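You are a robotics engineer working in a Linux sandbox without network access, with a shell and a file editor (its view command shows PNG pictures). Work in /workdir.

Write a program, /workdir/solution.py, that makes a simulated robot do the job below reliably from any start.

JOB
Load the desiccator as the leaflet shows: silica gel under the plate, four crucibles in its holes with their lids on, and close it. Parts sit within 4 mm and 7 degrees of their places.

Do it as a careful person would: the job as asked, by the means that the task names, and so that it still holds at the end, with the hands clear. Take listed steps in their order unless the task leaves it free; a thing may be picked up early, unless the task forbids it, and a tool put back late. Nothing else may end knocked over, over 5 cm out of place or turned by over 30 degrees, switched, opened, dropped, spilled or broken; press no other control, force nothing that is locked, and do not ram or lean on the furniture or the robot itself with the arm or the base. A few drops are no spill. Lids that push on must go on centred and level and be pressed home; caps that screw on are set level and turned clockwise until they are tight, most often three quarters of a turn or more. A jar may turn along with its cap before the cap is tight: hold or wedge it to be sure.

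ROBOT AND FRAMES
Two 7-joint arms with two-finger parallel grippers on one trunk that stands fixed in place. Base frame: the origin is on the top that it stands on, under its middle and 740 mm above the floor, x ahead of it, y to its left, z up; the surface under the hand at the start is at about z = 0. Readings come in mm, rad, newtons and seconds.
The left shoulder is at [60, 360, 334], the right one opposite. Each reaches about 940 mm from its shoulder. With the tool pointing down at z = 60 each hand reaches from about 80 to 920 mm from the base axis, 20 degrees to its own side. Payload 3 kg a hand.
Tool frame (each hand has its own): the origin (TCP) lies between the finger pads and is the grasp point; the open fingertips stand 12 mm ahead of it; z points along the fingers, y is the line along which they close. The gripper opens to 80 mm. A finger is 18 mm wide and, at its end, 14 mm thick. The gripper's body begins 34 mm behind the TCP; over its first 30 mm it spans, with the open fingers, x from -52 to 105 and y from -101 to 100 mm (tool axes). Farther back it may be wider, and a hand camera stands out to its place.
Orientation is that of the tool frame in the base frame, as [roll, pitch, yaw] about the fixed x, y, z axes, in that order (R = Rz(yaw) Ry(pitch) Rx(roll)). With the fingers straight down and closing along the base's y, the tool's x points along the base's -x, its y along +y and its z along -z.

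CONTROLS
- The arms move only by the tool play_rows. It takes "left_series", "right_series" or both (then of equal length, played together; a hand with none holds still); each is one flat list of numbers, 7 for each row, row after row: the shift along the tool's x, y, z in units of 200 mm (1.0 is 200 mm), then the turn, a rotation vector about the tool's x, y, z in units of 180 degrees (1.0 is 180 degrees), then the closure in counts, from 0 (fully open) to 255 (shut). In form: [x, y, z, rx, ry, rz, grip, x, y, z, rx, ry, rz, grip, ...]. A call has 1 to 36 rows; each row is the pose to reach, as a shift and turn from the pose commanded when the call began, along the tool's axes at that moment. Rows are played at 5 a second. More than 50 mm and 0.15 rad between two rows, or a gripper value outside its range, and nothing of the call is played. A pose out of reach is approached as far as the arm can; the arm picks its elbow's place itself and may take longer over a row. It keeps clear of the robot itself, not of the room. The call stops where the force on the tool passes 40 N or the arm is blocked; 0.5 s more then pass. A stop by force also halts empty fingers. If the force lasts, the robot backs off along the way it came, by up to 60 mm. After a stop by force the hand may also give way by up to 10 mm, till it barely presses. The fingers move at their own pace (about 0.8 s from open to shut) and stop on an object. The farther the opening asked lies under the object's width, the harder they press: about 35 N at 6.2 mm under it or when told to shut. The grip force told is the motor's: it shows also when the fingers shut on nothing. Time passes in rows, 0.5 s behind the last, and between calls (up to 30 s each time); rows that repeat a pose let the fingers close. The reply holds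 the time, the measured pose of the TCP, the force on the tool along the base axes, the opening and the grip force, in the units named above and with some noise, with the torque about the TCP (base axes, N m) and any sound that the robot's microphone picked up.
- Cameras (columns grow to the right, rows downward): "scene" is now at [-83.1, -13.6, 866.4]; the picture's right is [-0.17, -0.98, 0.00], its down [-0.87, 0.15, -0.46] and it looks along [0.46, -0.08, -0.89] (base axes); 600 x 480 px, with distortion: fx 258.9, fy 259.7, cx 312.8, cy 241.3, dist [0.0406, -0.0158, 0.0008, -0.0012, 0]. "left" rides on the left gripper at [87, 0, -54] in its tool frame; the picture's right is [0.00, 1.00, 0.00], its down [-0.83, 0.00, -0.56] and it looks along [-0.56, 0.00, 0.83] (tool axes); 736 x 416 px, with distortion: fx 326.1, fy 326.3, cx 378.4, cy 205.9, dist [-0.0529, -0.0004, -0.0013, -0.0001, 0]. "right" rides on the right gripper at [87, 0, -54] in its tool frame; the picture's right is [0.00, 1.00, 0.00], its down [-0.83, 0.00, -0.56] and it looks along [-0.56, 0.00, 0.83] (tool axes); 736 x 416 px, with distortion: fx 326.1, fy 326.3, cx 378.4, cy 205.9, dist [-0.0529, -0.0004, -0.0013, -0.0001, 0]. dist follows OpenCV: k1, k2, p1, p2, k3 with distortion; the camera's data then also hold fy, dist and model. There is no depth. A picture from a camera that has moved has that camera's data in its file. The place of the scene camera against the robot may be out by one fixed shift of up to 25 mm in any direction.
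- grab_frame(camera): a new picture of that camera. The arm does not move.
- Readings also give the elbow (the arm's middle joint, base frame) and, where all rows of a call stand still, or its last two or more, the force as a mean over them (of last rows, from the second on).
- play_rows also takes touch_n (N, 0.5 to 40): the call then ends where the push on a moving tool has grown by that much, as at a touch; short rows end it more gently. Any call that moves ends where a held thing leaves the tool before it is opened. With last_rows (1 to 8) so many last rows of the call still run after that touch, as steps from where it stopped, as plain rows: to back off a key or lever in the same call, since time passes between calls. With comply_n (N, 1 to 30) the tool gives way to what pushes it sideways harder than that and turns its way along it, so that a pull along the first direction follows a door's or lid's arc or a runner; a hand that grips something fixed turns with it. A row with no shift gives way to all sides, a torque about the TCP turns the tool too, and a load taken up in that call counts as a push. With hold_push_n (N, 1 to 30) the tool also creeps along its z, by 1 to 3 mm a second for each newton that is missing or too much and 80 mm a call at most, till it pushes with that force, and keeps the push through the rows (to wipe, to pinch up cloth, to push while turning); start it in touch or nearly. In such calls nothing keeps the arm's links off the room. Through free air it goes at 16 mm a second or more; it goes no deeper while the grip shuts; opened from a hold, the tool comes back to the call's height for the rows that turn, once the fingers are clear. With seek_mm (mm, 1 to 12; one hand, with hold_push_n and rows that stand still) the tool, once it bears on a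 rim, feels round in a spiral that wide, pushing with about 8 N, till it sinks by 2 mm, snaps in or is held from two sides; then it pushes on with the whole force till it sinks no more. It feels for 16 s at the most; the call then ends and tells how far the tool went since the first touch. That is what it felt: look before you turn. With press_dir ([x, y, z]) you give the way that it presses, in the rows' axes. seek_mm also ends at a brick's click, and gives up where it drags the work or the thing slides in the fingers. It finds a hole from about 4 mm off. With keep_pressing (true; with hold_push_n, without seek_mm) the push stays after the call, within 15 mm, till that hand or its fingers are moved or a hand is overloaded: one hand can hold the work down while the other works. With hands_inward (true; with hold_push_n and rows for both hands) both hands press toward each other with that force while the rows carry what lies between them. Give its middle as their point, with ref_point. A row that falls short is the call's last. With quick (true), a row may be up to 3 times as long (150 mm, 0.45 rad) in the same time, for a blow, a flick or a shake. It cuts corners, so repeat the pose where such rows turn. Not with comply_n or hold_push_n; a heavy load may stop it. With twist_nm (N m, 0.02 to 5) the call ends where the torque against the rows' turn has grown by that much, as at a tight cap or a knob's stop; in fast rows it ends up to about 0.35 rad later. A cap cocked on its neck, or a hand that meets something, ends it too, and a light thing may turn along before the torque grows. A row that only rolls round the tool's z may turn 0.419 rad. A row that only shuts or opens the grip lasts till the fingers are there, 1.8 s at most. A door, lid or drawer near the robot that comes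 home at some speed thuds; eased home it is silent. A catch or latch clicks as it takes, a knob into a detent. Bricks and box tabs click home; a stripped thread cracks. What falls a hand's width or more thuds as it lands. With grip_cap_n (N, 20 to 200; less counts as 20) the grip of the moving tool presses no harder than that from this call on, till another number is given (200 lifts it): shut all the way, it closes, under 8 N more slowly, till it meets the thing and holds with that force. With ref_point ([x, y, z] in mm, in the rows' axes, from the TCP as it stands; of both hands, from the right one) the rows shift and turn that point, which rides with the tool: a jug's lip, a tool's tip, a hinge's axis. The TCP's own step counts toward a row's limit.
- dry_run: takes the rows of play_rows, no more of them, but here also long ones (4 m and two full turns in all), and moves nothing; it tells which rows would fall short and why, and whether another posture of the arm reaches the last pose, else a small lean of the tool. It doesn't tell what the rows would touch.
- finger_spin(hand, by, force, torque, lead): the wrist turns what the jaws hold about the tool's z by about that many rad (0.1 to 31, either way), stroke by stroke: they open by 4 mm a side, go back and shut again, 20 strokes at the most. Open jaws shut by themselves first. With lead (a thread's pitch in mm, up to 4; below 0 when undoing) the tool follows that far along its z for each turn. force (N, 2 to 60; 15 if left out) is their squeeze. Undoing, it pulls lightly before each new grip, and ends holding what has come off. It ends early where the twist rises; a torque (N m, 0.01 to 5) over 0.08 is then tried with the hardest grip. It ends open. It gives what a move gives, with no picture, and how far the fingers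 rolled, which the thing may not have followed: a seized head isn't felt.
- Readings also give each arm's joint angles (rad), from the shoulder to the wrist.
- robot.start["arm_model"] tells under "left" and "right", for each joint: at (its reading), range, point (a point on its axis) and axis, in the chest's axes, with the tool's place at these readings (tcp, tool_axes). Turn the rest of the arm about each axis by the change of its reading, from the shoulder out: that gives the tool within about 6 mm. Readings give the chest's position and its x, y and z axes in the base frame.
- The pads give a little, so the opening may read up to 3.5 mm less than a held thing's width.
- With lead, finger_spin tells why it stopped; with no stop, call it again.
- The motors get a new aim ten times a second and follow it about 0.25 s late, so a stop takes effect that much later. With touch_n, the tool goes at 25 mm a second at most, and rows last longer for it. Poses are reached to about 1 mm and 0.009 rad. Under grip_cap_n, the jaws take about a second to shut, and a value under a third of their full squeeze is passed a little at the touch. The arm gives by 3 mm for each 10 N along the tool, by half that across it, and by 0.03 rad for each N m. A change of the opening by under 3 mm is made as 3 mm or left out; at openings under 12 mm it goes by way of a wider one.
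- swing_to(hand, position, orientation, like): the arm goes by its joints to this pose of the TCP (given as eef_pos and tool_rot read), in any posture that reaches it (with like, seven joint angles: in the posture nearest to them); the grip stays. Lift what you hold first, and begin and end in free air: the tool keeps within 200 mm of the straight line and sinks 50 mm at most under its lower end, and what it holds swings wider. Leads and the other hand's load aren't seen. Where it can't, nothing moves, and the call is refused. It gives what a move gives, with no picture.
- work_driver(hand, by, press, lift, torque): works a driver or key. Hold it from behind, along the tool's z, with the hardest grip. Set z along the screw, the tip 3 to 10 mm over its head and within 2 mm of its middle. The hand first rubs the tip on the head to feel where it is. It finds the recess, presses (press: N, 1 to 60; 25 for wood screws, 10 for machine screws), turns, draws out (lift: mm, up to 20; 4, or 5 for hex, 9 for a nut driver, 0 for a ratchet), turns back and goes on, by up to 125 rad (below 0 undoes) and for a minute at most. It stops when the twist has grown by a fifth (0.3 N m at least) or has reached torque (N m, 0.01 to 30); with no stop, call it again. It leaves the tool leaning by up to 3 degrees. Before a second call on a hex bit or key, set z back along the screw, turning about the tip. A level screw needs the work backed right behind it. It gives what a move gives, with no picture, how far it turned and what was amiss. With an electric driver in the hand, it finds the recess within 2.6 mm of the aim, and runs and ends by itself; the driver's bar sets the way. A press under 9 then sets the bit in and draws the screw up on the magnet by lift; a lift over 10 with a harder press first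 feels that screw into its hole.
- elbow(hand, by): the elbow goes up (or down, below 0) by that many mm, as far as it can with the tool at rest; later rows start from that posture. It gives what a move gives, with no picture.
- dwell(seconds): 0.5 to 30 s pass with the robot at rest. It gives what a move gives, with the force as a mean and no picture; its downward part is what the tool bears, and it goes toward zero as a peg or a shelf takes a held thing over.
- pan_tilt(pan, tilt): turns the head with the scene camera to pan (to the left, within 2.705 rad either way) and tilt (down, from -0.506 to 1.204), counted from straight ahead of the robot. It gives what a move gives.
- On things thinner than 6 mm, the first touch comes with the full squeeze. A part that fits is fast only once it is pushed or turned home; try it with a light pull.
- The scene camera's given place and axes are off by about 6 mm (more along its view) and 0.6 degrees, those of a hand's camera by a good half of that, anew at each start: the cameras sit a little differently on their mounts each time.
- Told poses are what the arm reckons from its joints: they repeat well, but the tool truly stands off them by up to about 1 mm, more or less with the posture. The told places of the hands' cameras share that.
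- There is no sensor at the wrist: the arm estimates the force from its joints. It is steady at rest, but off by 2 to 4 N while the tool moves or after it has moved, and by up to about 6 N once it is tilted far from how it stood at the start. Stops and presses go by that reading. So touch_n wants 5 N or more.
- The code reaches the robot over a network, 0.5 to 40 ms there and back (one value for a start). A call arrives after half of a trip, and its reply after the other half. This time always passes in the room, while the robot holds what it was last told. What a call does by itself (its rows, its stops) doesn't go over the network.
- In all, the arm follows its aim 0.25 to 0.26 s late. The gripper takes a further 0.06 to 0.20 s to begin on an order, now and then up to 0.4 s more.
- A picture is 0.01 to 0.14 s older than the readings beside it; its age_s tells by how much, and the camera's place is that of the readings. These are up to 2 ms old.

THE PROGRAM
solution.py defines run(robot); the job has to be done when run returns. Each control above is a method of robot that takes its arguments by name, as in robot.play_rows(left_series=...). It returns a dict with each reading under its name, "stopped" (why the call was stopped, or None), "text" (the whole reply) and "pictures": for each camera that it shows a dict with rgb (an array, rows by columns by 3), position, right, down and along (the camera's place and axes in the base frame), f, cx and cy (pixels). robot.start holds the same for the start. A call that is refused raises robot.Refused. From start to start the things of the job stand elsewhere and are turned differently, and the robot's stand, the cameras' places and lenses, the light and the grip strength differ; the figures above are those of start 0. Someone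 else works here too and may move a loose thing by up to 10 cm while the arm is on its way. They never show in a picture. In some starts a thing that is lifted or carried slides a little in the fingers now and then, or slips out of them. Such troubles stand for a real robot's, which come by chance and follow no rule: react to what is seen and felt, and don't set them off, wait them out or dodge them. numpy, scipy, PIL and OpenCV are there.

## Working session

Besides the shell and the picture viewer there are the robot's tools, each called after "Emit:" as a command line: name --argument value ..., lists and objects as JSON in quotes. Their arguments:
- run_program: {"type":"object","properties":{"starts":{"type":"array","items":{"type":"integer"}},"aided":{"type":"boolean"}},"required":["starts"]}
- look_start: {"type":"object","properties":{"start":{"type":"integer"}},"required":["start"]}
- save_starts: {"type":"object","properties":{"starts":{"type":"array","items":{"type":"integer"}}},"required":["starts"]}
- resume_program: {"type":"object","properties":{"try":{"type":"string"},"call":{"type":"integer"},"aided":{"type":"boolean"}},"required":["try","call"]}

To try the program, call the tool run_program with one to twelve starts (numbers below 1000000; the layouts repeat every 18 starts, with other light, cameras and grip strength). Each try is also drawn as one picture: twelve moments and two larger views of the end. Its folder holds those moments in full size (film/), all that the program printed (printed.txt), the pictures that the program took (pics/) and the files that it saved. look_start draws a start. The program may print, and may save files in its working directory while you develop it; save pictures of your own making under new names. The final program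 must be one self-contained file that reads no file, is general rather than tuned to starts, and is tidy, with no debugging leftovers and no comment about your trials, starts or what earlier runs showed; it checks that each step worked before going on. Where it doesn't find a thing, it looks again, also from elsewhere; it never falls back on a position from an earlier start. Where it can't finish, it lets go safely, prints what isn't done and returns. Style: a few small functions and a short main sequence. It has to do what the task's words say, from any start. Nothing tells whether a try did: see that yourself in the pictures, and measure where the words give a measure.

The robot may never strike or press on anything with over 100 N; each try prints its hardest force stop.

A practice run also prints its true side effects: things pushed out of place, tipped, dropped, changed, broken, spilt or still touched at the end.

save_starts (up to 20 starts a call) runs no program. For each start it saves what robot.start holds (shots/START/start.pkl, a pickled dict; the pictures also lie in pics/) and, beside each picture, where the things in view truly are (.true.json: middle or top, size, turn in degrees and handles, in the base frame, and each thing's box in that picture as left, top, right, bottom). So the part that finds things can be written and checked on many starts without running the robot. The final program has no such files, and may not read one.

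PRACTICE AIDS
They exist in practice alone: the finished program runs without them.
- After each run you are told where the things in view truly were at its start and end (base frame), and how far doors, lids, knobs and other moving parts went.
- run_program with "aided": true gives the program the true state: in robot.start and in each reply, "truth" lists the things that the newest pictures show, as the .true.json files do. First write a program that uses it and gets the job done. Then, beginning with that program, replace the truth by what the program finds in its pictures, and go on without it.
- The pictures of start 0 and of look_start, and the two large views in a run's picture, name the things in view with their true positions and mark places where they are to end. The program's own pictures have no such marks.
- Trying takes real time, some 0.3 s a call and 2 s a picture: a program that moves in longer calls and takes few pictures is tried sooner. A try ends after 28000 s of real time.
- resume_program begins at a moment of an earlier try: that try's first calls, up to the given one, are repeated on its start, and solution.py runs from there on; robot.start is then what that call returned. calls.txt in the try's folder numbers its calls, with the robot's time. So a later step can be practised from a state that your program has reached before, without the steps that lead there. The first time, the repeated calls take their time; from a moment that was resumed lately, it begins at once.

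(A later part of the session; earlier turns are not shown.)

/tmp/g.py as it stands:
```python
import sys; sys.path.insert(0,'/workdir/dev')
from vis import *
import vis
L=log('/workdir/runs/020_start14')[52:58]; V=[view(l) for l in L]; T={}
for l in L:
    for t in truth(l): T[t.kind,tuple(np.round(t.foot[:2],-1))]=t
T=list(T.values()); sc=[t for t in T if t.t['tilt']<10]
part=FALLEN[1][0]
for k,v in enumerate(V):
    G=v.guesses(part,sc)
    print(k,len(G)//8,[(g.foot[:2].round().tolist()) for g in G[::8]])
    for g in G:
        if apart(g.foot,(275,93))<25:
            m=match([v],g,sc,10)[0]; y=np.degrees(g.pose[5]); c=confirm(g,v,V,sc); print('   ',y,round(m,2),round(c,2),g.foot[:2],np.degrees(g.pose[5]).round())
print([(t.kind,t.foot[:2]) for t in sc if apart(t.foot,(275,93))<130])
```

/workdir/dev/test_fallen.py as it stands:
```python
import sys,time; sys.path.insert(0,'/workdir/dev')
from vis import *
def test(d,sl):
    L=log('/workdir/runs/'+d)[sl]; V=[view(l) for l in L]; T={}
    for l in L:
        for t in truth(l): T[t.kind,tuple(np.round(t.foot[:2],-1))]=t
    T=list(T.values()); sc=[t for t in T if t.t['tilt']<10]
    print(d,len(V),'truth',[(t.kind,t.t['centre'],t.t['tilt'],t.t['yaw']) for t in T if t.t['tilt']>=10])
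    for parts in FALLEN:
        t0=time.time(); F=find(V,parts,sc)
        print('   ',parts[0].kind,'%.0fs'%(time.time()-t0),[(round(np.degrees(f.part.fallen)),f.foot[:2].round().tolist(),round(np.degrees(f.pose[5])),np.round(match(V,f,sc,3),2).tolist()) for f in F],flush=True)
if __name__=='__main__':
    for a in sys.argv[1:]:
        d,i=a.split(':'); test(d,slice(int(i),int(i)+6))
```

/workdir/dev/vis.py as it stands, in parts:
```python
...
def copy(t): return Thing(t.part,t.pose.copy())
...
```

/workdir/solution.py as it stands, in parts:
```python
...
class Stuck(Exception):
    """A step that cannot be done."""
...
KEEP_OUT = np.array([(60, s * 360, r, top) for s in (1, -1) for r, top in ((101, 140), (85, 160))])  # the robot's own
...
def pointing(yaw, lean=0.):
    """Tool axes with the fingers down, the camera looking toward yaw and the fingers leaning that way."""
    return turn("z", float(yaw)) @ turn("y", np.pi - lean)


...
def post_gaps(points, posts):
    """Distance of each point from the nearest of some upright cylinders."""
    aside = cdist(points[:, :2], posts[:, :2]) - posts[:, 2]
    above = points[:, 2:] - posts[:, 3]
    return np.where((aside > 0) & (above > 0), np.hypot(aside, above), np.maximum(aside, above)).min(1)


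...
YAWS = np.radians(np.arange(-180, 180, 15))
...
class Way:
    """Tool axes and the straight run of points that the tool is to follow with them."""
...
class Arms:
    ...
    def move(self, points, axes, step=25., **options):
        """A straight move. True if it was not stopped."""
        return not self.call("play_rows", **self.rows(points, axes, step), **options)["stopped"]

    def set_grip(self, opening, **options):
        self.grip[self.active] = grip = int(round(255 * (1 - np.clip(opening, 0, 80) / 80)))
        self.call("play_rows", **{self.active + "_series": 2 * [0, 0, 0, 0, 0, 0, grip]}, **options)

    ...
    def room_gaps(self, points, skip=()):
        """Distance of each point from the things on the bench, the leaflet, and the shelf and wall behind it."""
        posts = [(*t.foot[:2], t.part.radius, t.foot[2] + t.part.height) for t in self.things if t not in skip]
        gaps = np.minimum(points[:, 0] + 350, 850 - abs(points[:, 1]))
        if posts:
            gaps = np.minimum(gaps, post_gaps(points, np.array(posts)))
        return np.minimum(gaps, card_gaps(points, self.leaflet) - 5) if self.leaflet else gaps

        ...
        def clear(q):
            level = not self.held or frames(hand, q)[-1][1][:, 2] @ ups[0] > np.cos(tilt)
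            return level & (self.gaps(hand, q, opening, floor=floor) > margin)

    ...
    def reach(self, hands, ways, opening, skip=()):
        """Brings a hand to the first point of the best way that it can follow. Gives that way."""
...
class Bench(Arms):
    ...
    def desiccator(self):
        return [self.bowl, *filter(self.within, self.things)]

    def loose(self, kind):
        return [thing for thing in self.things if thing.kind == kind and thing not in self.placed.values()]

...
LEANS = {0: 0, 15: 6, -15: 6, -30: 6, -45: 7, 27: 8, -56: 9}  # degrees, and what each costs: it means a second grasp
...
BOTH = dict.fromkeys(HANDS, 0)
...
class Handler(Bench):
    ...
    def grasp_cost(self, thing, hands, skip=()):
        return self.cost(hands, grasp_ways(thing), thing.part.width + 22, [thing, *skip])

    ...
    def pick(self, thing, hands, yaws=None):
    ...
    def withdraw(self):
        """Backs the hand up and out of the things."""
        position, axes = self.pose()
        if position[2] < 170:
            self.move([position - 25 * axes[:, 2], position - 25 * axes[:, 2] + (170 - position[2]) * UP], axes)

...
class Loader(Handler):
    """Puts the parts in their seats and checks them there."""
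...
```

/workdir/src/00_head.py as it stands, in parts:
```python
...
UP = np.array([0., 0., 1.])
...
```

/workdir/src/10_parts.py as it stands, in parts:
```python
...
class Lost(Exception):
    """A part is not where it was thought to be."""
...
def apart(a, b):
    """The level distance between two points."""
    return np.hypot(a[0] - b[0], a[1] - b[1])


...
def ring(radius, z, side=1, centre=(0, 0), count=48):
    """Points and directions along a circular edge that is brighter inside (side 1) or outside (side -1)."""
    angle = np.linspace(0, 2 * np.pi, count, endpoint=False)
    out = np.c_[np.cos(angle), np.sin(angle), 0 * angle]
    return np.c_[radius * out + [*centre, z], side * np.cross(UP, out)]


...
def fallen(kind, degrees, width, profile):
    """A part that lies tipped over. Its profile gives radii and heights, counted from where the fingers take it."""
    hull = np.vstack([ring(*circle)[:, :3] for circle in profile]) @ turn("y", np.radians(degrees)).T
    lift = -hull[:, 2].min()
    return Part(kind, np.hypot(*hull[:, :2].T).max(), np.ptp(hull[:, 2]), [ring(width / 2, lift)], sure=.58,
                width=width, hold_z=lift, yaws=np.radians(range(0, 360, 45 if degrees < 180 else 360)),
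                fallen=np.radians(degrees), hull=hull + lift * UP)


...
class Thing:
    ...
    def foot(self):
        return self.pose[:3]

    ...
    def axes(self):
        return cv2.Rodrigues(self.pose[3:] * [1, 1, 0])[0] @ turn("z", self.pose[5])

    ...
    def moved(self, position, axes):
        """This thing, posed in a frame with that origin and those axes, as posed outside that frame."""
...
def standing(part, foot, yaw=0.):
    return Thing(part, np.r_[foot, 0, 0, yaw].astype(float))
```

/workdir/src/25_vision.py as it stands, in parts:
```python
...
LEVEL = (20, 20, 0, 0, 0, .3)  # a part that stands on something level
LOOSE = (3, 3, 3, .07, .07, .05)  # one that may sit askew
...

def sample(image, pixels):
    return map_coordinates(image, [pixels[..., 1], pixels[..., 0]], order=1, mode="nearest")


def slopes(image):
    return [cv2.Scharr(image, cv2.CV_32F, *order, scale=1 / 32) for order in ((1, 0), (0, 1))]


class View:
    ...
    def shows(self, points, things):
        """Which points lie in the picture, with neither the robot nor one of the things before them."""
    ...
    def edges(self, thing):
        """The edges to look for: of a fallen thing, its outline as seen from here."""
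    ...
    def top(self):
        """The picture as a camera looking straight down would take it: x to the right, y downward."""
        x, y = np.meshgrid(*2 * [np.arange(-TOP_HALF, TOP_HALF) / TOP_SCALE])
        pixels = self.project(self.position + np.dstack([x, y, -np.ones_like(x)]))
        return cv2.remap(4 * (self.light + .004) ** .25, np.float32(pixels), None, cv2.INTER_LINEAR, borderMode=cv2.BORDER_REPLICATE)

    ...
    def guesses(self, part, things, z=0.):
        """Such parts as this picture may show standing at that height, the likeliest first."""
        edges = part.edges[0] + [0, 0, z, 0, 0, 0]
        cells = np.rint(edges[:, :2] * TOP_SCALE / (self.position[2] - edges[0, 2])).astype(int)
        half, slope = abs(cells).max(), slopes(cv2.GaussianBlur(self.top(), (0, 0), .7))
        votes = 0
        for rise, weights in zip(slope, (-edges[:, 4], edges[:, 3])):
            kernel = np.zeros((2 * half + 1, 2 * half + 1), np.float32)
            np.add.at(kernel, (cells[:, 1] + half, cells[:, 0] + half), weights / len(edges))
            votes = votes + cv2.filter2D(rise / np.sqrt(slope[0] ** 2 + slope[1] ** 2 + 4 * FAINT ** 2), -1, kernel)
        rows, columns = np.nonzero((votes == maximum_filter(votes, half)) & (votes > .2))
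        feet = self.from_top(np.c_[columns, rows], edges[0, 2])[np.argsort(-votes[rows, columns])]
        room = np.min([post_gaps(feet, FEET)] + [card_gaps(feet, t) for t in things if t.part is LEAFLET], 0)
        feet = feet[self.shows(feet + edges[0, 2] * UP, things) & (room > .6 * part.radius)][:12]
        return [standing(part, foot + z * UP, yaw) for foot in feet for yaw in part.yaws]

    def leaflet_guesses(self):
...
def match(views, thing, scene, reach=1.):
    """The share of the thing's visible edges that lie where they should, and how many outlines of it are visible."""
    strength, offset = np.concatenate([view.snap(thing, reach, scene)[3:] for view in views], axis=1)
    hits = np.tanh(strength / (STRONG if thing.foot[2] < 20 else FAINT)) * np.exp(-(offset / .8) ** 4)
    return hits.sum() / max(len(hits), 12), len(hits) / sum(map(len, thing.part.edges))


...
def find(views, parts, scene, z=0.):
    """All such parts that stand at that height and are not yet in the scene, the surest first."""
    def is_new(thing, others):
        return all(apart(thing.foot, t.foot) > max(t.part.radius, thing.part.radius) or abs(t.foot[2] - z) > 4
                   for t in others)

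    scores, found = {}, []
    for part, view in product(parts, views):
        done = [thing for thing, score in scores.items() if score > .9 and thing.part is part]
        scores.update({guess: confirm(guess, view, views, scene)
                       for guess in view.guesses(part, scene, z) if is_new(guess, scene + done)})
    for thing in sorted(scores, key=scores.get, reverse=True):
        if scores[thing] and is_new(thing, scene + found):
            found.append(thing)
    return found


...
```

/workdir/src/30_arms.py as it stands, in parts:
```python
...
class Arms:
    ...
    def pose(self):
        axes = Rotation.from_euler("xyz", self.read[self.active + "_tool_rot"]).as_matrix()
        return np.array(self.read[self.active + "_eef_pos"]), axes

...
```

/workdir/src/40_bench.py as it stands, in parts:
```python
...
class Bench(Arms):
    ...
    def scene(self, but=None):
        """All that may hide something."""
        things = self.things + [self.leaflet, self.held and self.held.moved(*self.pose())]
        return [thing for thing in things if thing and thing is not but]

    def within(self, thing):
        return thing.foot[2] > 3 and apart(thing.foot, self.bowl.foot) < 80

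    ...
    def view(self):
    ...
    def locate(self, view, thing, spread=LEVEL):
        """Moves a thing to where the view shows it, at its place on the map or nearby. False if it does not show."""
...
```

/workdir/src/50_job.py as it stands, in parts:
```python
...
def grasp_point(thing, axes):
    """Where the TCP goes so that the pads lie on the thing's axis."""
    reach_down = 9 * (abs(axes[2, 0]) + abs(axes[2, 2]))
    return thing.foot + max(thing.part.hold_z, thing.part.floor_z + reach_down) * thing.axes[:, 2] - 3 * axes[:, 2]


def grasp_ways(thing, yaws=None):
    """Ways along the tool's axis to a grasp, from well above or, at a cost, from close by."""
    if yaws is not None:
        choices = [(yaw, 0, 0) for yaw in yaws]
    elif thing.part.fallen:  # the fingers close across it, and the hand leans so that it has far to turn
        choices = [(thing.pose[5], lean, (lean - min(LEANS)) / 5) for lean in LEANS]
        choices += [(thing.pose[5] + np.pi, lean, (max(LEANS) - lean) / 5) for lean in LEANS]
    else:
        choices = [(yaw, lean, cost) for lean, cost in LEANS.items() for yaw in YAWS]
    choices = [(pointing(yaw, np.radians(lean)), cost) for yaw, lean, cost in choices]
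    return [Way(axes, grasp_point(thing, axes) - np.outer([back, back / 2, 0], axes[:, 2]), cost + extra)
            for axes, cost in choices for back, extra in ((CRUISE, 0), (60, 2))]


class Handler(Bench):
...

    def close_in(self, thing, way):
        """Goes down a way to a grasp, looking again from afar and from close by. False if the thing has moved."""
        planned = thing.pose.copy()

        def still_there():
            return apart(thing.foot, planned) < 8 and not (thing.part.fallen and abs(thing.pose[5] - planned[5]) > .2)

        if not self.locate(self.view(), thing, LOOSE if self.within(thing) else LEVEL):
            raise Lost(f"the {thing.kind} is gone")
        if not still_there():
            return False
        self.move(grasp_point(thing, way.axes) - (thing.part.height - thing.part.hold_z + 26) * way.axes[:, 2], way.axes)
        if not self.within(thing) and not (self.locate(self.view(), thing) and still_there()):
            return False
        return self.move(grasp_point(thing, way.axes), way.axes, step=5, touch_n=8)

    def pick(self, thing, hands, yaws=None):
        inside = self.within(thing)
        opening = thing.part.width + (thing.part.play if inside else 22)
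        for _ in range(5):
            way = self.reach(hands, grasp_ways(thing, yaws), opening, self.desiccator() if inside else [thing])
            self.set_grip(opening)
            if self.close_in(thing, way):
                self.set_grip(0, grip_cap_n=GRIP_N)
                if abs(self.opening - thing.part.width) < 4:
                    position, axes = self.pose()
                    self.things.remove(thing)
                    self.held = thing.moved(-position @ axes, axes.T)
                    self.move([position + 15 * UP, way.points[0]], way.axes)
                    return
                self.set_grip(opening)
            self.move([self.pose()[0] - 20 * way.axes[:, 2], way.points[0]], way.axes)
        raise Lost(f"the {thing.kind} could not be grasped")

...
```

```bash
cd /workdir && python - <<'E'
p='src/25_vision.py'; s=open(p).read()
s=s.replace('''        feet = feet[self.shows(feet + edges[0, 2] * UP, things) & (room > .6 * part.radius)][:12]
        return [standing(part, foot + z * UP, yaw) for foot in feet for yaw in part.yaws]
''','''        feet = feet[self.shows(feet + edges[0, 2] * UP, things) & (room > .6 * part.radius)] + z * UP
        feet = [foot for foot in feet if is_new(standing(part, foot), things)]
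        return [standing(part, foot, yaw) for foot in feet[:12] for yaw in part.yaws]
''')
s=s.replace('''    def is_new(thing, others):
        return all(apart(thing.foot, t.foot) > max(t.part.radius, thing.part.radius) or abs(t.foot[2] - z) > 4
                   for t in others)

''','')
s=s.replace('''def sample(image''','''def is_new(thing, others):
    return all(apart(thing.foot, other.foot) > max(thing.part.radius, other.part.radius)
               or abs(thing.foot[2] - other.foot[2]) > 4 for other in others)


def sample(image''')
s=s.replace("for guess in view.guesses(part, scene, z) if is_new(guess, scene + done)})","for guess in view.guesses(part, scene, z) if is_new(guess, done)})")
s=s.replace("len(hits) / sum(map(len, thing.part.edges))","len(hits) / len(views[0].edges(thing))")
open(p,'w').write(s)
p='src/10_parts.py'; s=open(p).read()
s=s.replace("[ring(width / 2, lift)], sure=.58,","[blob], sure=.58,")
s=s.replace("    lift = -hull[:, 2].min()\n","    lift = -hull[:, 2].min()\n    blob = np.vstack([ring(share * width, lift) for share in (.36, .44, .52, .6)])\n")
open(p,'w').write(s)
E
python /tmp/g.py | grep -v '^   '; python dev/test_fallen.py 020_start14:52 020_start14:29 020_start7:29 020_start7:52 020_start11:31 020_start11:54 021_start5:0 021_start8:0 021_start6:0 021_start9:0 021_start10:0 019_start2:0| cut -c1-250 | grep -v '\[\]$'
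```

```text
0 12 [[421.0, 452.0], [532.0, 868.0], [380.0, 233.0], [417.0, 258.0], [357.0, 279.0], [348.0, 202.0], [536.0, 319.0], [657.0, 183.0], [712.0, 484.0], [646.0, 529.0], [360.0, 262.0], [662.0, 130.0]]
1 12 [[265.0, 91.0], [254.0, 155.0], [68.0, 440.0], [-56.0, -180.0], [-172.0, -107.0], [495.0, -72.0], [92.0, 122.0], [483.0, 365.0], [426.0, 398.0], [658.0, 195.0], [473.0, 460.0], [-153.0, -57.0]]
2 12 [[244.0, 156.0], [327.0, 904.0], [264.0, 160.0], [259.0, 90.0], [74.0, -263.0], [431.0, 452.0], [69.0, 441.0], [-27.0, 987.0], [76.0, 282.0], [290.0, 99.0], [116.0, -299.0], [-27.0, 910.0]]
3 12 [[509.0, -812.0], [658.0, 118.0], [767.0, -735.0], [393.0, -310.0], [631.0, -735.0], [656.0, 169.0], [675.0, -779.0], [587.0, 140.0], [418.0, -259.0], [394.0, -684.0], [556.0, -60.0], [776.0, -417.0]]
4 12 [[-151.0, 115.0], [-177.0, 143.0], [-210.0, 166.0], [15.0, 81.0], [-118.0, 57.0], [-56.0, -39.0], [-160.0, 59.0], [15.0, 117.0], [-239.0, 99.0], [322.0, -70.0], [129.0, -274.0], [-55.0, -152.0]]
5 12 [[261.0, 95.0], [247.0, 168.0], [263.0, 159.0], [75.0, 265.0], [289.0, 90.0], [75.0, -278.0], [227.0, 252.0], [-47.0, 115.0], [115.0, 163.0], [174.0, 338.0], [-10.0, 236.0], [199.0, 292.0]]
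[]
020_start14 6 truth [('crucible', [262.0, 160.0, 15.0], 76, 112.0), ('crucible', [273.0, 93.0, 15.0], 76, -69.0)]
    crucible 4s [(76, [258.0, 160.0], 180, [0.67, 3.0])]
020_start14 6 truth [('crucible', [262.0, 160.0, 15.0], 76, 112.0), ('crucible', [309.0, 14.0, 15.0], 76, 178.0)]
    crucible 3s [(76, [258.0, 160.0], 180, [0.66, 3.0])]
020_start7 6 truth [('crucible', [612.0, -334.0, 15.0], 76, -27.0), ('crucible', [504.0, 102.0, 15.0], 76, -146.0)]
    crucible 5s [(76, [503.0, 107.0], 122, [0.88, 5.29]), (76, [616.0, -335.0], 304, [0.8, 3.79])]
020_start7 6 truth [('crucible', [612.0, -334.0, 15.0], 76, -27.0), ('crucible', [515.0, 74.0, 15.0], 76, -154.0)]
    crucible 5s [(76, [514.0, 79.0], 118, [0.9, 5.19]), (76, [616.0, -335.0], 304, [0.74, 3.83])]
020_start11 6 truth [('crucible', [377.0, 288.0, 15.0], 76, 113.0), ('crucible', [498.0, 281.0, 15.0], 76, 88.0)]
    crucible 5s [(76, [501.0, 281.0], 0, [0.79, 4.08]), (76, [379.0, 290.0], 30, [0.79, 4.79])]
020_start11 6 truth [('crucible', [240.0, 208.0, 19.0], 180, -86.0), ('crucible', [498.0, 281.0, 15.0], 76, 88.0)]
    crucible 4s [(180, [239.0, 209.0], 17, [0.89, 3.48]), (76, [501.0, 281.0], 0, [0.8, 4.08])]
```

```bash
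cd /workdir && python - <<'E'
p='src/25_vision.py'; s=open(p).read()
s=s.replace('''        half, slope = abs(cells).max(), slopes(cv2.GaussianBlur(self.top(), (0, 0), .7))
        votes = 0
''','''        half, votes = abs(cells).max(), 0
        slope = slopes(cv2.GaussianBlur(self.top(), (0, 0), half / 2 if part.fallen else .7))  # fallen, it is a blob
''')
open(p,'w').write(s)
p='src/10_parts.py'; s=open(p).read()
s=s.replace("[blob], sure=.58,","[ring(width / 2, lift)], sure=.58,")
s=s.replace("    blob = np.vstack([ring(share * width, lift) for share in (.36, .44, .52, .6)])\n","")
open(p,'w').write(s)
E
python /tmp/g.py | grep -v '^   '; python dev/test_fallen.py 020_start14:52 020_start14:29 020_start7:29 020_start7:52 020_start11:31 020_start11:54 021_start5:0 021_start8:0 021_start6:0 021_start9:0 021_start10:0 019_start2:0| cut -c1-250 | grep -v '\[\]$'
```

```text
0 5 [[421.0, 452.0], [362.0, 277.0], [373.0, 236.0], [423.0, 262.0], [346.0, 198.0]]
1 10 [[258.0, 156.0], [269.0, 89.0], [64.0, 443.0], [-168.0, -103.0], [-58.0, 478.0], [-60.0, -178.0], [-56.0, 147.0], [-56.0, 96.0], [-153.0, -56.0], [464.0, 363.0]]
2 12 [[252.0, 158.0], [259.0, 90.0], [328.0, 906.0], [65.0, 441.0], [299.0, 99.0], [70.0, -267.0], [72.0, 279.0], [416.0, 870.0], [116.0, -305.0], [-23.0, 992.0], [-21.0, 945.0], [317.0, -243.0]]
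3 1 [[507.0, -812.0]]
4 12 [[-157.0, 119.0], [-206.0, 166.0], [73.0, -444.0], [18.0, 83.0], [-62.0, -29.0], [324.0, -70.0], [-166.0, 55.0], [401.0, -65.0], [11.0, 161.0], [-257.0, 123.0], [-246.0, 101.0], [-56.0, -154.0]]
5 12 [[254.0, 167.0], [261.0, 97.0], [70.0, 267.0], [70.0, -278.0], [-51.0, 121.0], [228.0, 256.0], [197.0, 303.0], [185.0, 325.0], [115.0, 163.0], [28.0, 205.0], [573.0, -242.0], [580.0, -264.0]]
[]
020_start14 6 truth [('crucible', [262.0, 160.0, 15.0], 76, 112.0), ('crucible', [273.0, 93.0, 15.0], 76, -69.0)]
    crucible 3s [(76, [275.0, 93.0], 4, [0.83, 3.0]), (76, [258.0, 160.0], 180, [0.67, 3.0])]
020_start14 6 truth [('crucible', [262.0, 160.0, 15.0], 76, 112.0), ('crucible', [309.0, 14.0, 15.0], 76, 178.0)]
    crucible 4s [(76, [306.0, 17.0], 122, [0.75, 3.08]), (76, [258.0, 160.0], 180, [0.66, 3.0])]
020_start7 6 truth [('crucible', [612.0, -334.0, 15.0], 76, -27.0), ('crucible', [504.0, 102.0, 15.0], 76, -146.0)]
    crucible 6s [(76, [503.0, 107.0], 122, [0.88, 5.29]), (76, [616.0, -335.0], 304, [0.8, 3.79])]
020_start7 6 truth [('crucible', [612.0, -334.0, 15.0], 76, -27.0), ('crucible', [515.0, 74.0, 15.0], 76, -154.0)]
    crucible 6s [(76, [514.0, 79.0], 118, [0.89, 5.19]), (76, [616.0, -335.0], 304, [0.74, 3.83])]
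020_start11 6 truth [('crucible', [377.0, 288.0, 15.0], 76, 113.0), ('crucible', [498.0, 281.0, 15.0], 76, 88.0)]
    crucible 5s [(76, [501.0, 281.0], 0, [0.79, 4.08]), (76, [379.0, 290.0], 30, [0.79, 4.79])]
020_start11 6 truth [('crucible', [240.0, 208.0, 19.0], 180, -86.0), ('crucible', [498.0, 281.0, 15.0], 76, 88.0)]
    crucible 4s [(180, [239.0, 208.0], 14, [0.89, 3.48]), (76, [501.0, 281.0], 0, [0.8, 4.08])]
```

```bash
cd /workdir && cat > dev/probe_tip.py <<'E'

_survey = Loader.survey
def _tip(A, thing, height):
    keep = dict(LEANS); LEANS.clear(); LEANS[27] = 0
    try:
        if A.grasp_cost(thing, BOTH) == np.inf: return
        A.pick(thing, BOTH)
    finally: LEANS.clear(); LEANS.update(keep)
    spots = np.array([(x, y, 0.) for x in range(200, 640, 40) for y in range(-400, 401, 40)])
    room = np.minimum(A.room_gaps(spots + 20 * UP), post_gaps(spots, KEEP_OUT) - 40)
    ways = [Way(pointing(yaw, np.radians(-56)), spots[i] + np.outer([140, height], UP), np.maximum(120 - room[i], 0) / 10, spots[i]) for i in np.argsort(-room)[:25] for yaw in YAWS[::3]]
    way = A.reach({A.active: 0}, ways, 80)
    A.move(way.points[1], way.axes)
    held = A.held; A.held = None; A.set_grip(80); A.things.append(standing(dataclasses.replace(held.part, radius=45), way.note)); A.withdraw()
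import dataclasses
def _probe(A):
    _survey(A)
    if hasattr(A, 'probing'): return
    A.probing = 1
    for kind, height in TIPS:
        with suppress(Stuck, Lost): _tip(A, min([t for t in A.loose(kind) if t.part.radius < 40], key=lambda t: A.grasp_cost(t, BOTH)), height)
    _survey(A)
    if STOP: raise Stuck('probe done')
Loader.survey = _probe
E
(cat src/*.py; echo "TIPS=[('tin',45),('crucible',70),('lid',60),('lid',90),('lid',120)]; STOP=True"; cat dev/probe_tip.py dev/trace.py) > solution.py; python -c "import solution"
```

```text
(no output)
```

Emit:
run_program --starts '[5,7,11,14]' --aided true

```text
start 5: the program ran to its end; ended at 183 s after 153 calls; force stops 0; side effects: none; picture: runs/022_start5/film.png
truly, at the start (base frame, mm): glass desiccator middle [349.0, -54.0, 46.0], turned 83.0 degrees; silica gel tin middle [177.0, 140.0, 12.0], turned 71.0 degrees; porcelain plate middle [407.0, 196.0, 24.0], turned 85.0 degrees; crucible middle [206.0, 232.0, 19.0], turned -29.0 degrees; crucible lid middle [521.0, 47.0, 12.0], turned -5.0 degrees; crucible middle [283.0, 132.0, 19.0], turned -6.0 degrees; crucible lid middle [136.0, 6.0, 12.0], turned -77.0 degrees; crucible middle [628.0, 264.0, 19.0], turned 28.0 degrees; crucible lid middle [419.0, -397.0, 12.0], turned -175.0 degrees; crucible middle [219.0, 306.0, 19.0], turned -19.0 degrees; crucible lid middle [126.0, -190.0, 12.0], turned -108.0 degrees; desiccator lid middle [455.0, -265.0, 38.0], turned 90.0 degrees; leaflet middle [690.0, -95.0, 133.0], turned -91.0 degrees
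truly, at the end (base frame, mm): glass desiccator middle [349.0, -54.0, 46.0], turned 83.0 degrees; silica gel tin middle [177.0, 140.0, 12.0], turned 71.0 degrees; porcelain plate middle [407.0, 196.0, 24.0], turned 85.0 degrees; crucible middle [206.0, 232.0, 19.0], turned -29.0 degrees; crucible lid middle [521.0, 47.0, 12.0], turned -5.0 degrees; crucible middle [283.0, 132.0, 19.0], turned -6.0 degrees; crucible lid middle [136.0, 6.0, 12.0], turned -77.0 degrees; crucible middle [628.0, 264.0, 19.0], turned 28.0 degrees; crucible lid middle [419.0, -397.0, 12.0], turned -175.0 degrees; crucible middle [219.0, 306.0, 19.0], turned -19.0 degrees; crucible lid middle [126.0, -190.0, 12.0], turned -108.0 degrees; desiccator lid middle [455.0, -265.0, 38.0], turned 90.0 degrees
Stopped: probe done. Not in place: tin, plate, crucible, crucible, crucible, crucible, lid, lid, lid, lid, cover.

start 7: the program ran to its end; ended at 277 s after 213 calls; force stops 0; side effects: none; picture: runs/022_start7/film.png
truly, at the start (base frame, mm): glass desiccator middle [414.0, -58.0, 46.0], turned 178.0 degrees; silica gel tin middle [525.0, 215.0, 12.0], turned 62.0 degrees; porcelain plate middle [327.0, 187.0, 24.0], turned 89.0 degrees; crucible middle [166.0, 167.0, 19.0], turned 84.0 degrees; crucible lid middle [205.0, 5.0, 12.0], turned -134.0 degrees; crucible middle [331.0, 441.0, 19.0], turned -135.0 degrees; crucible lid middle [488.0, -424.0, 12.0], turned -83.0 degrees; crucible middle [186.0, 234.0, 19.0], turned -136.0 degrees; crucible lid middle [211.0, -213.0, 12.0], turned -157.0 degrees; crucible middle [435.0, 384.0, 19.0], turned -79.0 degrees; crucible lid middle [276.0, -331.0, 12.0], turned -149.0 degrees; desiccator lid middle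 [426.0, -263.0, 38.0], turned 90.0 degrees; leaflet middle [704.0, -33.0, 133.0], turned -96.0 degrees
truly, at the end (base frame, mm): glass desiccator middle [414.0, -58.0, 46.0], turned 178.0 degrees; silica gel tin middle [606.0, 236.0, 12.0], turned 62.0 degrees; porcelain plate middle [327.0, 187.0, 24.0], turned 89.0 degrees; crucible middle [166.0, 167.0, 19.0], turned 84.0 degrees; crucible lid middle [199.0, -95.0, 12.0], turned 61.0 degrees; crucible middle [331.0, 441.0, 19.0], turned -135.0 degrees; crucible lid middle [643.0, -445.0, 12.0], turned -120.0 degrees; crucible middle [186.0, 234.0, 19.0], turned -136.0 degrees; crucible lid middle [646.0, 356.0, 12.0], turned 30.0 degrees; crucible middle [435.0, 384.0, 19.0], turned -79.0 degrees; crucible lid middle [276.0, -331.0, 12.0], turned -149.0 degrees; desiccator lid middle [426.0, -263.0, 38.0], turned 90.0 degrees
Stopped: probe done. Not in place: tin, plate, crucible, crucible, crucible, crucible, lid, lid, lid, lid, cover.

start 11: the program ran to its end; ended at 256 s after 207 calls; force stops 0; side effects: none; picture: runs/022_start11/film.png
truly, at the start (base frame, mm): glass desiccator middle [345.0, -96.0, 46.0], turned 83.0 degrees; silica gel tin middle [100.0, 142.0, 12.0], turned 41.0 degrees; porcelain plate middle [429.0, 123.0, 24.0], turned 95.0 degrees; crucible middle [543.0, -52.0, 19.0], turned -83.0 degrees; crucible lid middle [168.0, -150.0, 12.0], turned 164.0 degrees; crucible middle [361.0, 258.0, 19.0], turned -60.0 degrees; crucible lid middle [283.0, -314.0, 12.0], turned 126.0 degrees; crucible middle [524.0, 310.0, 19.0], turned -97.0 degrees; crucible lid middle [237.0, -509.0, 12.0], turned -2.0 degrees; crucible middle [264.0, 74.0, 19.0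], turned 102.0 degrees; crucible lid middle [208.0, -356.0, 12.0], turned 104.0 degrees; desiccator lid middle [455.0, -322.0, 38.0], turned 90.0 degrees; leaflet middle [702.0, -81.0, 133.0], turned -91.0 degrees
truly, at the end (base frame, mm): glass desiccator middle [345.0, -96.0, 46.0], turned 83.0 degrees; silica gel tin middle [100.0, 142.0, 12.0], turned 41.0 degrees; porcelain plate middle [429.0, 123.0, 24.0], turned 95.0 degrees; crucible middle [543.0, -52.0, 19.0], turned -83.0 degrees; crucible lid middle [276.0, 355.0, 12.0], turned -103.0 degrees; crucible middle [361.0, 258.0, 19.0], turned -60.0 degrees; crucible lid middle [201.0, 200.0, 12.0], turned -172.0 degrees; crucible middle [524.0, 310.0, 19.0], turned -97.0 degrees; crucible lid middle [237.0, -509.0, 12.0], turned -2.0 degrees; crucible middle [264.0, 74.0, 19.0], turned 102.0 degrees; crucible lid middle [646.0, 355.0, 12.0], turned 14.0 degrees; desiccator lid middle [455.0, -322.0, 38.0], turned 90.0 degrees
Stopped: probe done. Not in place: tin, plate, crucible, crucible, crucible, crucible, lid, lid, lid, lid, cover.

start 14: the program ran to its end; ended at 263 s after 210 calls; force stops 0; side effects: none; picture: runs/022_start14/film.png
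truly, at the start (base frame, mm): glass desiccator middle [370.0, -154.0, 46.0], turned 5.0 degrees; silica gel tin middle [141.0, 63.0, 12.0], turned -46.0 degrees; porcelain plate middle [468.0, 117.0, 24.0], turned 127.0 degrees; crucible middle [505.0, 322.0, 19.0], turned -126.0 degrees; crucible middle [203.0, -39.0, 19.0], turned 69.0 degrees; crucible lid middle [190.0, -136.0, 12.0], turned 99.0 degrees; crucible middle [230.0, 142.0, 19.0], turned -153.0 degrees; crucible lid middle [158.0, -230.0, 12.0], turned -64.0 degrees; crucible middle [262.0, 39.0, 19.0], turned -34.0 degrees; crucible lid middle [257.0, -511.0, 12.0], turned -90.0 degrees; desiccator lid middle [410.0, -406.0, 38.0], turned 93.0 degrees; leaflet middle [697.0, -116.0, 133.0], turned -91.0 degrees
truly, at the end (base frame, mm): glass desiccator middle [370.0, -154.0, 46.0], turned 5.0 degrees; silica gel tin middle [141.0, 63.0, 12.0], turned -46.0 degrees; porcelain plate middle [468.0, 117.0, 24.0], turned 127.0 degrees; crucible middle [505.0, 322.0, 19.0], turned -126.0 degrees; crucible lid middle [189.0, -438.0, 12.0], turned 152.0 degrees; crucible middle [203.0, -39.0, 19.0], turned 69.0 degrees; crucible lid middle [388.0, 309.0, 12.0], turned 27.0 degrees; crucible middle [230.0, 142.0, 19.0], turned -153.0 degrees; crucible lid middle [636.0, 204.0, 12.0], turned -178.0 degrees; crucible middle [262.0, 39.0, 19.0], turned -34.0 degrees; crucible lid middle [277.0, 426.0, 12.0], turned 90.0 degrees; desiccator lid middle [410.0, -406.0, 38.0], turned 93.0 degrees
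Stopped: probe done. Not in place: tin, plate, crucible, crucible, crucible, crucible, lid, lid, lid, lid, cover.
```

```bash
cd /workdir && for d in runs/022_*; do echo $d; cut -c1-220 $d/out.txt; done
```

```text
runs/022_start11
mounts [ 0.5  2.2  4.6  0.4 -0.1  0.2] [ 1.3  1.6 -0.2 -0.   0.1 -0.2]
!! close_in tin [100.9 143.1   0. ] None pic 13
!! close_in tin [100.7 143.    0. ] None pic 15
!! close_in tin [100.8 142.9   0. ] None pic 17
!! close_in tin [100.7 142.9   0. ] None pic 19
!! close_in tin [101.2 143.    0. ] None pic 21
!! Lost the tin could not be grasped survey/pick:tin [155.5 128.2 133.3] t101 pic 21 call 86
!! close_in crucible [361.8 258.2   0. ] None pic 23
!! close_in crucible [361.6 258.3   0. ] None pic 25
!! close_in crucible [361.4 258.2   0. ] None pic 27
!! close_in crucible [361.6 258.4   0. ] None pic 29
!! close_in crucible [361.9 258.3   0. ] None pic 31
!! Lost the crucible could not be grasped survey/pick:crucible [305.4 257.8 140.6] t131 pic 31 call 123
pick lid [ 168.8 -151.     0. ] l lean 27 w10.9 t155
pick lid [ 283.8 -314.1    0. ] l lean 27 w10.7 t182
pick lid [ 207.6 -357.6    0. ] l lean 27 w10.9 t206
!! Stuck probe done survey [ 520.6 -299.7  399.9] t241 pic 43 call 204
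END placed 0 t256 real 217 cpu 31 {'play_rows': 44, 'swing_to': 100, 'dry_run': 3, 'pic': 29} pics 44
runs/022_start14
mounts [-2.8  3.   1.1 -0.2  0.5  0.1] [ 0.6  2.7  3.2 -0.   0.1 -0.1]
!! close_in tin [141.5  64.1   0. ] None pic 13
!! close_in tin [141.4  64.1   0. ] None pic 15
!! close_in tin [141.6  64.7   0. ] None pic 17
!! close_in tin [141.4  64.6   0. ] None pic 19
!! close_in tin [141.4  64.4   0. ] None pic 21
!! Lost the tin could not be grasped survey/pick:tin [141.7 120.4 132. ] t104 pic 21 call 87
!! close_in crucible [231.8 142.5   0. ] None pic 23
!! close_in crucible [231.8 142.4   0. ] None pic 25
!! close_in crucible [231.6 142.3   0. ] None pic 27
!! close_in crucible [231.8 142.6   0. ] None pic 29
!! close_in crucible [231.6 142.5   0. ] None pic 31
!! Lost the crucible could not be grasped survey/pick:crucible [286.  126.6 141. ] t129 pic 31 call 122
pick lid [ 189.9 -135.5    0. ] r lean 27 w10.8 t144
pick lid [ 156.6 -231.8    0. ] l lean 27 w10.8 t174
pick lid [ 256.  -510.2    0. ] r lean 27 w11.0 t206
!! Refused it found no way there; nothing moved survey/reach/call [ 257.  -566.   134.2] t206 pic 37 call 172
!! Refused it found no way there; nothing moved survey/reach/call [ 257.  -566.   134.2] t206 pic 37 call 173
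!! Refused it found no way there; nothing moved survey/reach/call [ 257.  -566.   134.2] t206 pic 37 call 174
!! Stuck probe done survey [520.3 299.6 400.1] t248 pic 43 call 207
END placed 0 t263 real 219 cpu 30 {'play_rows': 46, 'swing_to': 102, 'dry_run': 4, 'pic': 31} pics 44
runs/022_start5
mounts [ 3.4  1.   4.7  0.2 -0.2  0. ] [-0.3  1.7  7.4  0.1  0.1 -0.1]
!! close_in tin [176.9 140.7   0. ] None pic 13
!! close_in tin [176.9 140.8   0. ] None pic 15
!! close_in tin [176.9 140.6   0. ] None pic 17
!! close_in tin [177.2 140.7   0. ] None pic 19
!! close_in tin [177.3 140.9   0. ] None pic 21
!! Lost the tin could not be grasped survey/pick:tin [225.6 167.9 132. ] t112 pic 21 call 90
!! close_in crucible [206.9 232.9   0. ] None pic 23
!! close_in crucible [207.1 233.    0. ] None pic 25
!! close_in crucible [207.  232.7   0. ] None pic 27
!! close_in crucible [206.9 232.7   0. ] None pic 29
!! close_in crucible [207.3 233.2   0. ] None pic 31
!! Lost the crucible could not be grasped survey/pick:crucible [256.  260.5 140.5] t138 pic 31 call 125
!! Stuck probe done survey [519.9 299.7 399.6] t169 pic 37 call 150
END placed 0 t183 real 157 cpu 30 {'play_rows': 21, 'swing_to': 72, 'dry_run': 3, 'pic': 25} pics 38
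runs/022_start7
mounts [-0.5  1.7 -5.3 -0.3  0.3  0.1] [ 3.   1.   5.  -0.1 -0.1 -0.1]
!! close_in tin [526.1 216.4   0. ] None pic 13
!! close_in tin [606.8 237.5   0. ] None pic 14
!! close_in tin [605.9 238.3   0. ] None pic 16
!! close_in tin [605.7 237.8   0. ] None pic 18
!! close_in tin [606.  237.7   0. ] None pic 20
!! Lost the tin could not be grasped survey/pick:tin [550.4 252.  133.2] t114 pic 20 call 89
!! close_in crucible [166.8 167.9   0. ] None pic 22
!! close_in crucible [167.  167.8   0. ] None pic 24
!! close_in crucible [166.9 167.9   0. ] None pic 26
!! close_in crucible [167.2 168.    0. ] None pic 28
!! close_in crucible [166.7 167.9   0. ] None pic 30
!! Lost the crucible could not be grasped survey/pick:crucible [152.7 113.5 141.4] t146 pic 30 call 127
pick lid [205.6   4.7   0. ] r lean 27 w10.9 t166
pick lid [ 488.3 -423.5    0. ] r lean 28 w10.9 t194
pick lid [ 211.3 -211.6    0. ] l lean 27 w10.5 t226
!! Stuck probe done survey [ 520.  -299.7  400.3] t262 pic 42 call 210
END placed 0 t277 real 221 cpu 28 {'play_rows': 45, 'swing_to': 107, 'dry_run': 4, 'pic': 29} pics 43
```

```bash
cd /workdir && python - <<'E'
p='src/50_job.py'; s=open(p).read()
old=s[s.index('    def close_in('):s.index('    def pick(')]
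new='''    def close_in(self, thing, way):
        """Goes down a way to a grasp, looking again from afar and from close by. False if the thing has moved."""
        planned, inside = thing.pose.copy(), self.within(thing)
        for back in (thing.part.height - thing.part.hold_z + 26, 0):
            view = self.view() if back or not inside else None
            if view and match([view], thing, self.scene())[1] > .25:
                if not self.locate(view, thing, LOOSE if inside else LEVEL):
                    raise Lost(f"the {thing.kind} is gone")
                if apart(thing.foot, planned) > 8 or thing.part.fallen and abs(thing.pose[5] - planned[5]) > .2:
                    return False
            if back:
                self.move(grasp_point(thing, way.axes) - back * way.axes[:, 2], way.axes)
        return self.move(grasp_point(thing, way.axes), way.axes, step=5, touch_n=8)

'''
new='''    def stays(self, thing):
        """Looks at a thing once more. False if it is no longer where the map had it."""
        view, mapped = self.view(), thing.pose.copy()
        if match([view], thing, self.scene())[1] < .25:  # too little of it could show from here
            return True
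        seen = self.locate(view, thing, LOOSE if self.within(thing) else LEVEL)
        turned = thing.part.fallen % np.pi and abs(thing.pose[5] - mapped[5]) > .2
        return seen and not turned and apart(thing.foot, mapped) < 8

    def close_in(self, thing, way):
        """Goes down a way to a grasp, looking again from afar and from close by. False if the thing has moved."""
        if not self.stays(thing):
            return False
        self.move(grasp_point(thing, way.axes) - (thing.part.height - thing.part.hold_z + 26) * way.axes[:, 2], way.axes)
        if not self.within(thing) and not self.stays(thing):
            return False
        return self.move(grasp_point(thing, way.axes), way.axes, step=5, touch_n=8)

'''
s=s.replace(old,new); open(p,'w').write(s)
E
```

```text
(no output)
```

```bash
cd /workdir && python - <<'E'
p='src/50_job.py'; s=open(p).read()
s=s.replace('''        for _ in range(5):
            way = self.reach(hands, grasp_ways(thing, yaws), opening, self.desiccator() if inside else [thing])
            self.set_grip(opening)
''','''        tried = []
        while len(tried) < 5:
            ways = grasp_ways(thing, yaws)
            for way, other in product(ways, tried):  # after a miss it is better to come from another side
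                way.cost += 3 * max(way.axes[:, 0] @ other.axes[:, 0], 0)
            way = self.reach(hands, ways, opening, self.desiccator() if inside else [thing])
            tried.append(way)
            self.set_grip(opening)
''')
open(p,'w').write(s)
p='dev/probe_tip.py'; s=open(p).read()
s=s.replace("def _tip(A, thing, height):","def _tip(A, thing, height, lean):").replace("np.radians(-56)","np.radians(lean)").replace("for kind, height in TIPS","for kind, height, lean in TIPS").replace("BOTH)), height)","BOTH)), height, lean)").replace("np.outer([140, height], UP)","np.outer([height + 70, height], UP)")
open(p,'w').write(s)
E
(cat src/*.py; echo "TIPS=[('tin',45,-56),('crucible',70,-56),('lid',80,-85),('lid',110,-95)]; STOP=True"; cat dev/probe_tip.py dev/trace.py) > solution.py; python -c "import solution"
```

```text
(no output)
```

Emit:
run_program --starts '[5,7,11,14]' --aided true

```text
start 5: the program ran to its end; ended at 306 s after 173 calls; force stops 0; side effects: none; picture: runs/023_start5/film.png
truly, at the start (base frame, mm): glass desiccator middle [349.0, -54.0, 46.0], turned 83.0 degrees; silica gel tin middle [177.0, 140.0, 12.0], turned 71.0 degrees; porcelain plate middle [407.0, 196.0, 24.0], turned 85.0 degrees; crucible middle [206.0, 232.0, 19.0], turned -29.0 degrees; crucible lid middle [521.0, 47.0, 12.0], turned -5.0 degrees; crucible middle [283.0, 132.0, 19.0], turned -6.0 degrees; crucible lid middle [136.0, 6.0, 12.0], turned -77.0 degrees; crucible middle [628.0, 264.0, 19.0], turned 28.0 degrees; crucible lid middle [419.0, -397.0, 12.0], turned -175.0 degrees; crucible middle [219.0, 306.0, 19.0], turned -19.0 degrees; crucible lid middle [126.0, -190.0, 12.0], turned -108.0 degrees; desiccator lid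 middle [455.0, -265.0, 38.0], turned 90.0 degrees; leaflet middle [690.0, -95.0, 133.0], turned -91.0 degrees
truly, at the end (base frame, mm): glass desiccator middle [349.0, -54.0, 46.0], turned 83.0 degrees; silica gel tin middle [404.0, 410.0, 29.0], turned -1.0 degrees; porcelain plate middle [407.0, 196.0, 24.0], turned 85.0 degrees; crucible middle [206.0, 232.0, 19.0], turned -29.0 degrees; crucible lid middle [521.0, 47.0, 12.0], turned -5.0 degrees; crucible middle [240.0, 29.0, 15.0], turned 66.0 degrees; crucible lid middle [136.0, 6.0, 12.0], turned -77.0 degrees; crucible middle [628.0, 264.0, 19.0], turned 28.0 degrees; crucible lid middle [419.0, -397.0, 12.0], turned -175.0 degrees; crucible middle [219.0, 306.0, 19.0], turned -19.0 degrees; crucible lid middle [126.0, -190.0, 12.0], turned -108.0 degrees; desiccator lid middle [455.0, -265.0, 38.0], turned 90.0 degrees
Stopped: probe done. Not in place: tin, plate, crucible, crucible, crucible, crucible, lid, lid, lid, lid, cover.

start 7: the program ran to its end; ended at 360 s after 209 calls; force stops 0; side effects: none; picture: runs/023_start7/film.png
truly, at the start (base frame, mm): glass desiccator middle [414.0, -58.0, 46.0], turned 178.0 degrees; silica gel tin middle [525.0, 215.0, 12.0], turned 62.0 degrees; porcelain plate middle [327.0, 187.0, 24.0], turned 89.0 degrees; crucible middle [166.0, 167.0, 19.0], turned 84.0 degrees; crucible lid middle [205.0, 5.0, 12.0], turned -134.0 degrees; crucible middle [331.0, 441.0, 19.0], turned -135.0 degrees; crucible lid middle [488.0, -424.0, 12.0], turned -83.0 degrees; crucible middle [186.0, 234.0, 19.0], turned -136.0 degrees; crucible lid middle [211.0, -213.0, 12.0], turned -157.0 degrees; crucible middle [435.0, 384.0, 19.0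], turned -79.0 degrees; crucible lid middle [276.0, -331.0, 12.0], turned -149.0 degrees; desiccator lid middle [426.0, -263.0, 38.0], turned 90.0 degrees; leaflet middle [704.0, -33.0, 133.0], turned -96.0 degrees
truly, at the end (base frame, mm): 
Stopped: probe done. Not in place: tin, plate, crucible, crucible, crucible, crucible, lid, lid, lid, lid, cover.

start 11: the program ran to its end; ended at 354 s after 209 calls; force stops 0; side effects: none; picture: runs/023_start11/film.png
truly, at the start (base frame, mm): glass desiccator middle [345.0, -96.0, 46.0], turned 83.0 degrees; silica gel tin middle [100.0, 142.0, 12.0], turned 41.0 degrees; porcelain plate middle [429.0, 123.0, 24.0], turned 95.0 degrees; crucible middle [543.0, -52.0, 19.0], turned -83.0 degrees; crucible lid middle [168.0, -150.0, 12.0], turned 164.0 degrees; crucible middle [361.0, 258.0, 19.0], turned -60.0 degrees; crucible lid middle [283.0, -314.0, 12.0], turned 126.0 degrees; crucible middle [524.0, 310.0, 19.0], turned -97.0 degrees; crucible lid middle [237.0, -509.0, 12.0], turned -2.0 degrees; crucible middle [264.0, 74.0, 19.0], turned 102.0 degrees; crucible lid middle [208.0, -356.0, 12.0], turned 104.0 degrees; desiccator lid middle [455.0, -322.0, 38.0], turned 90.0 degrees; leaflet middle [702.0, -81.0, 133.0], turned -91.0 degrees
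truly, at the end (base frame, mm): glass desiccator middle [345.0, -96.0, 46.0], turned 83.0 degrees; silica gel tin middle [274.0, 409.0, 29.0], turned -179.0 degrees; porcelain plate middle [429.0, 123.0, 24.0], turned 95.0 degrees; crucible middle [260.0, 221.0, 15.0], turned -32.0 degrees; crucible lid middle [643.0, 360.0, 12.0], turned -10.0 degrees; crucible middle [361.0, 258.0, 19.0], turned -60.0 degrees; crucible lid middle [442.0, 221.0, 12.0], turned -81.0 degrees; crucible middle [524.0, 310.0, 19.0], turned -97.0 degrees; crucible lid middle [237.0, -509.0, 12.0], turned -2.0 degrees; crucible middle [264.0, 74.0, 19.0], turned 102.0 degrees; crucible lid middle [208.0, -356.0, 12.0], turned 104.0 degrees; desiccator lid middle [455.0, -322.0, 38.0], turned 90.0 degrees
Stopped: probe done. Not in place: tin, plate, crucible, crucible, crucible, crucible, lid, lid, lid, lid, cover.

start 14: the program ran to its end; ended at 362 s after 211 calls; force stops 0; side effects: none; picture: runs/023_start14/film.png
truly, at the start (base frame, mm): glass desiccator middle [370.0, -154.0, 46.0], turned 5.0 degrees; silica gel tin middle [141.0, 63.0, 12.0], turned -46.0 degrees; porcelain plate middle [468.0, 117.0, 24.0], turned 127.0 degrees; crucible middle [505.0, 322.0, 19.0], turned -126.0 degrees; crucible middle [203.0, -39.0, 19.0], turned 69.0 degrees; crucible lid middle [190.0, -136.0, 12.0], turned 99.0 degrees; crucible middle [230.0, 142.0, 19.0], turned -153.0 degrees; crucible lid middle [158.0, -230.0, 12.0], turned -64.0 degrees; crucible middle [262.0, 39.0, 19.0], turned -34.0 degrees; crucible lid middle [257.0, -511.0, 12.0], turned -90.0 degrees; desiccator lid middle [410.0, -406.0, 38.0], turned 93.0 degrees; leaflet middle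 [697.0, -116.0, 133.0], turned -91.0 degrees
truly, at the end (base frame, mm): glass desiccator middle [370.0, -154.0, 46.0], turned 5.0 degrees; silica gel tin middle [485.0, 279.0, 29.0], turned -40.0 degrees; porcelain plate middle [468.0, 117.0, 24.0], turned 127.0 degrees; crucible middle [505.0, 322.0, 19.0], turned -126.0 degrees; crucible lid middle [189.0, -438.0, 12.0], turned 152.0 degrees; crucible middle [203.0, -39.0, 19.0], turned 69.0 degrees; crucible lid middle [496.0, 457.0, 12.0], turned 25.0 degrees; crucible middle [265.0, 200.0, 15.0], turned 81.0 degrees; crucible lid middle [581.0, 91.0, 12.0], turned -125.0 degrees; crucible middle [262.0, 39.0, 19.0], turned -34.0 degrees; crucible lid middle [257.0, -511.0, 12.0], turned -90.0 degrees; desiccator lid middle [410.0, -406.0, 38.0], turned 93.0 degrees
Stopped: probe done. Not in place: tin, plate, crucible, crucible, crucible, crucible, lid, lid, lid, lid, cover.
```

```bash
cd /workdir && for d in runs/023_*; do echo $d; cut -c1-420 $d/out.txt; done
```

```text
runs/023_start11
mounts [ 0.4  1.9  4.6  0.3 -0.1  0.2] [ 1.4  1.6 -0.1 -0.   0.1 -0.2]
pick tin [100.4 143.2   0. ] r lean 27 w56.7 t88
pick crucible [543.  -51.6   0. ] r lean 27 w38.2 t114
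pick lid [ 168.3 -150.5    0. ] l lean 27 w10.9 t144
pick lid [ 283.4 -314.2    0. ] l lean 27 w10.7 t173
!! Stuck probe done survey [500.1 -79.4 399.9] t322 pic 39 call 208
END placed 0 t354 real 479 cpu 149 {'play_rows': 38, 'swing_to': 191, 'dry_run': 5, 'pic': 36} pics 40
runs/023_start14
mounts [-2.7  3.   1.1 -0.2  0.5  0.1] [ 0.7  2.6  3.2 -0.   0.  -0.1]
pick tin [141.5  64.6   0. ] r lean 27 w57.0 t88
pick crucible [231.2 142.2   0. ] r lean 27 w38.0 t113
pick lid [ 189.6 -135.3    0. ] r lean 27 w10.5 t142
pick lid [ 156.4 -233.     0. ] l lean 27 w10.8 t174
!! Stuck probe done survey [499.7 -79.5 399.7] t330 pic 39 call 210
END placed 0 t362 real 530 cpu 182 {'play_rows': 41, 'swing_to': 194, 'dry_run': 7, 'pic': 41} pics 40
runs/023_start5
mounts [ 3.5  1.   4.6  0.2 -0.2  0. ] [-0.3  1.6  7.2  0.1  0.1 -0.1]
pick tin [177.1 140.8   0. ] r lean 27 w56.8 t96
pick crucible [283.1 133.2   0. ] r lean 27 w38.1 t121
!! Stuck probe done survey [500.2  79.7 399.9] t274 pic 35 call 172
END placed 0 t306 real 406 cpu 133 {'play_rows': 22, 'swing_to': 170, 'dry_run': 6, 'pic': 34} pics 36
runs/023_start7
mounts [-0.4  2.  -5.4 -0.3  0.3  0.1] [ 3.   0.9  4.9 -0.1 -0.  -0.1]
pick tin [526.  216.3   0. ] r lean 27 w56.6 t87
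pick crucible [166.9 167.7   0. ] r lean 27 w38.2 t113
pick lid [205.9   5.7   0. ] r lean 27 w10.9 t144
pick lid [ 489.5 -422.5    0. ] r lean 27 w10.5 t173
!! Stuck probe done survey [500.   79.7 399.4] t327 pic 39 call 208
END placed 0 t360 real 538 cpu 202 {'play_rows': 41, 'swing_to': 189, 'dry_run': 5, 'pic': 37} pics 40
```

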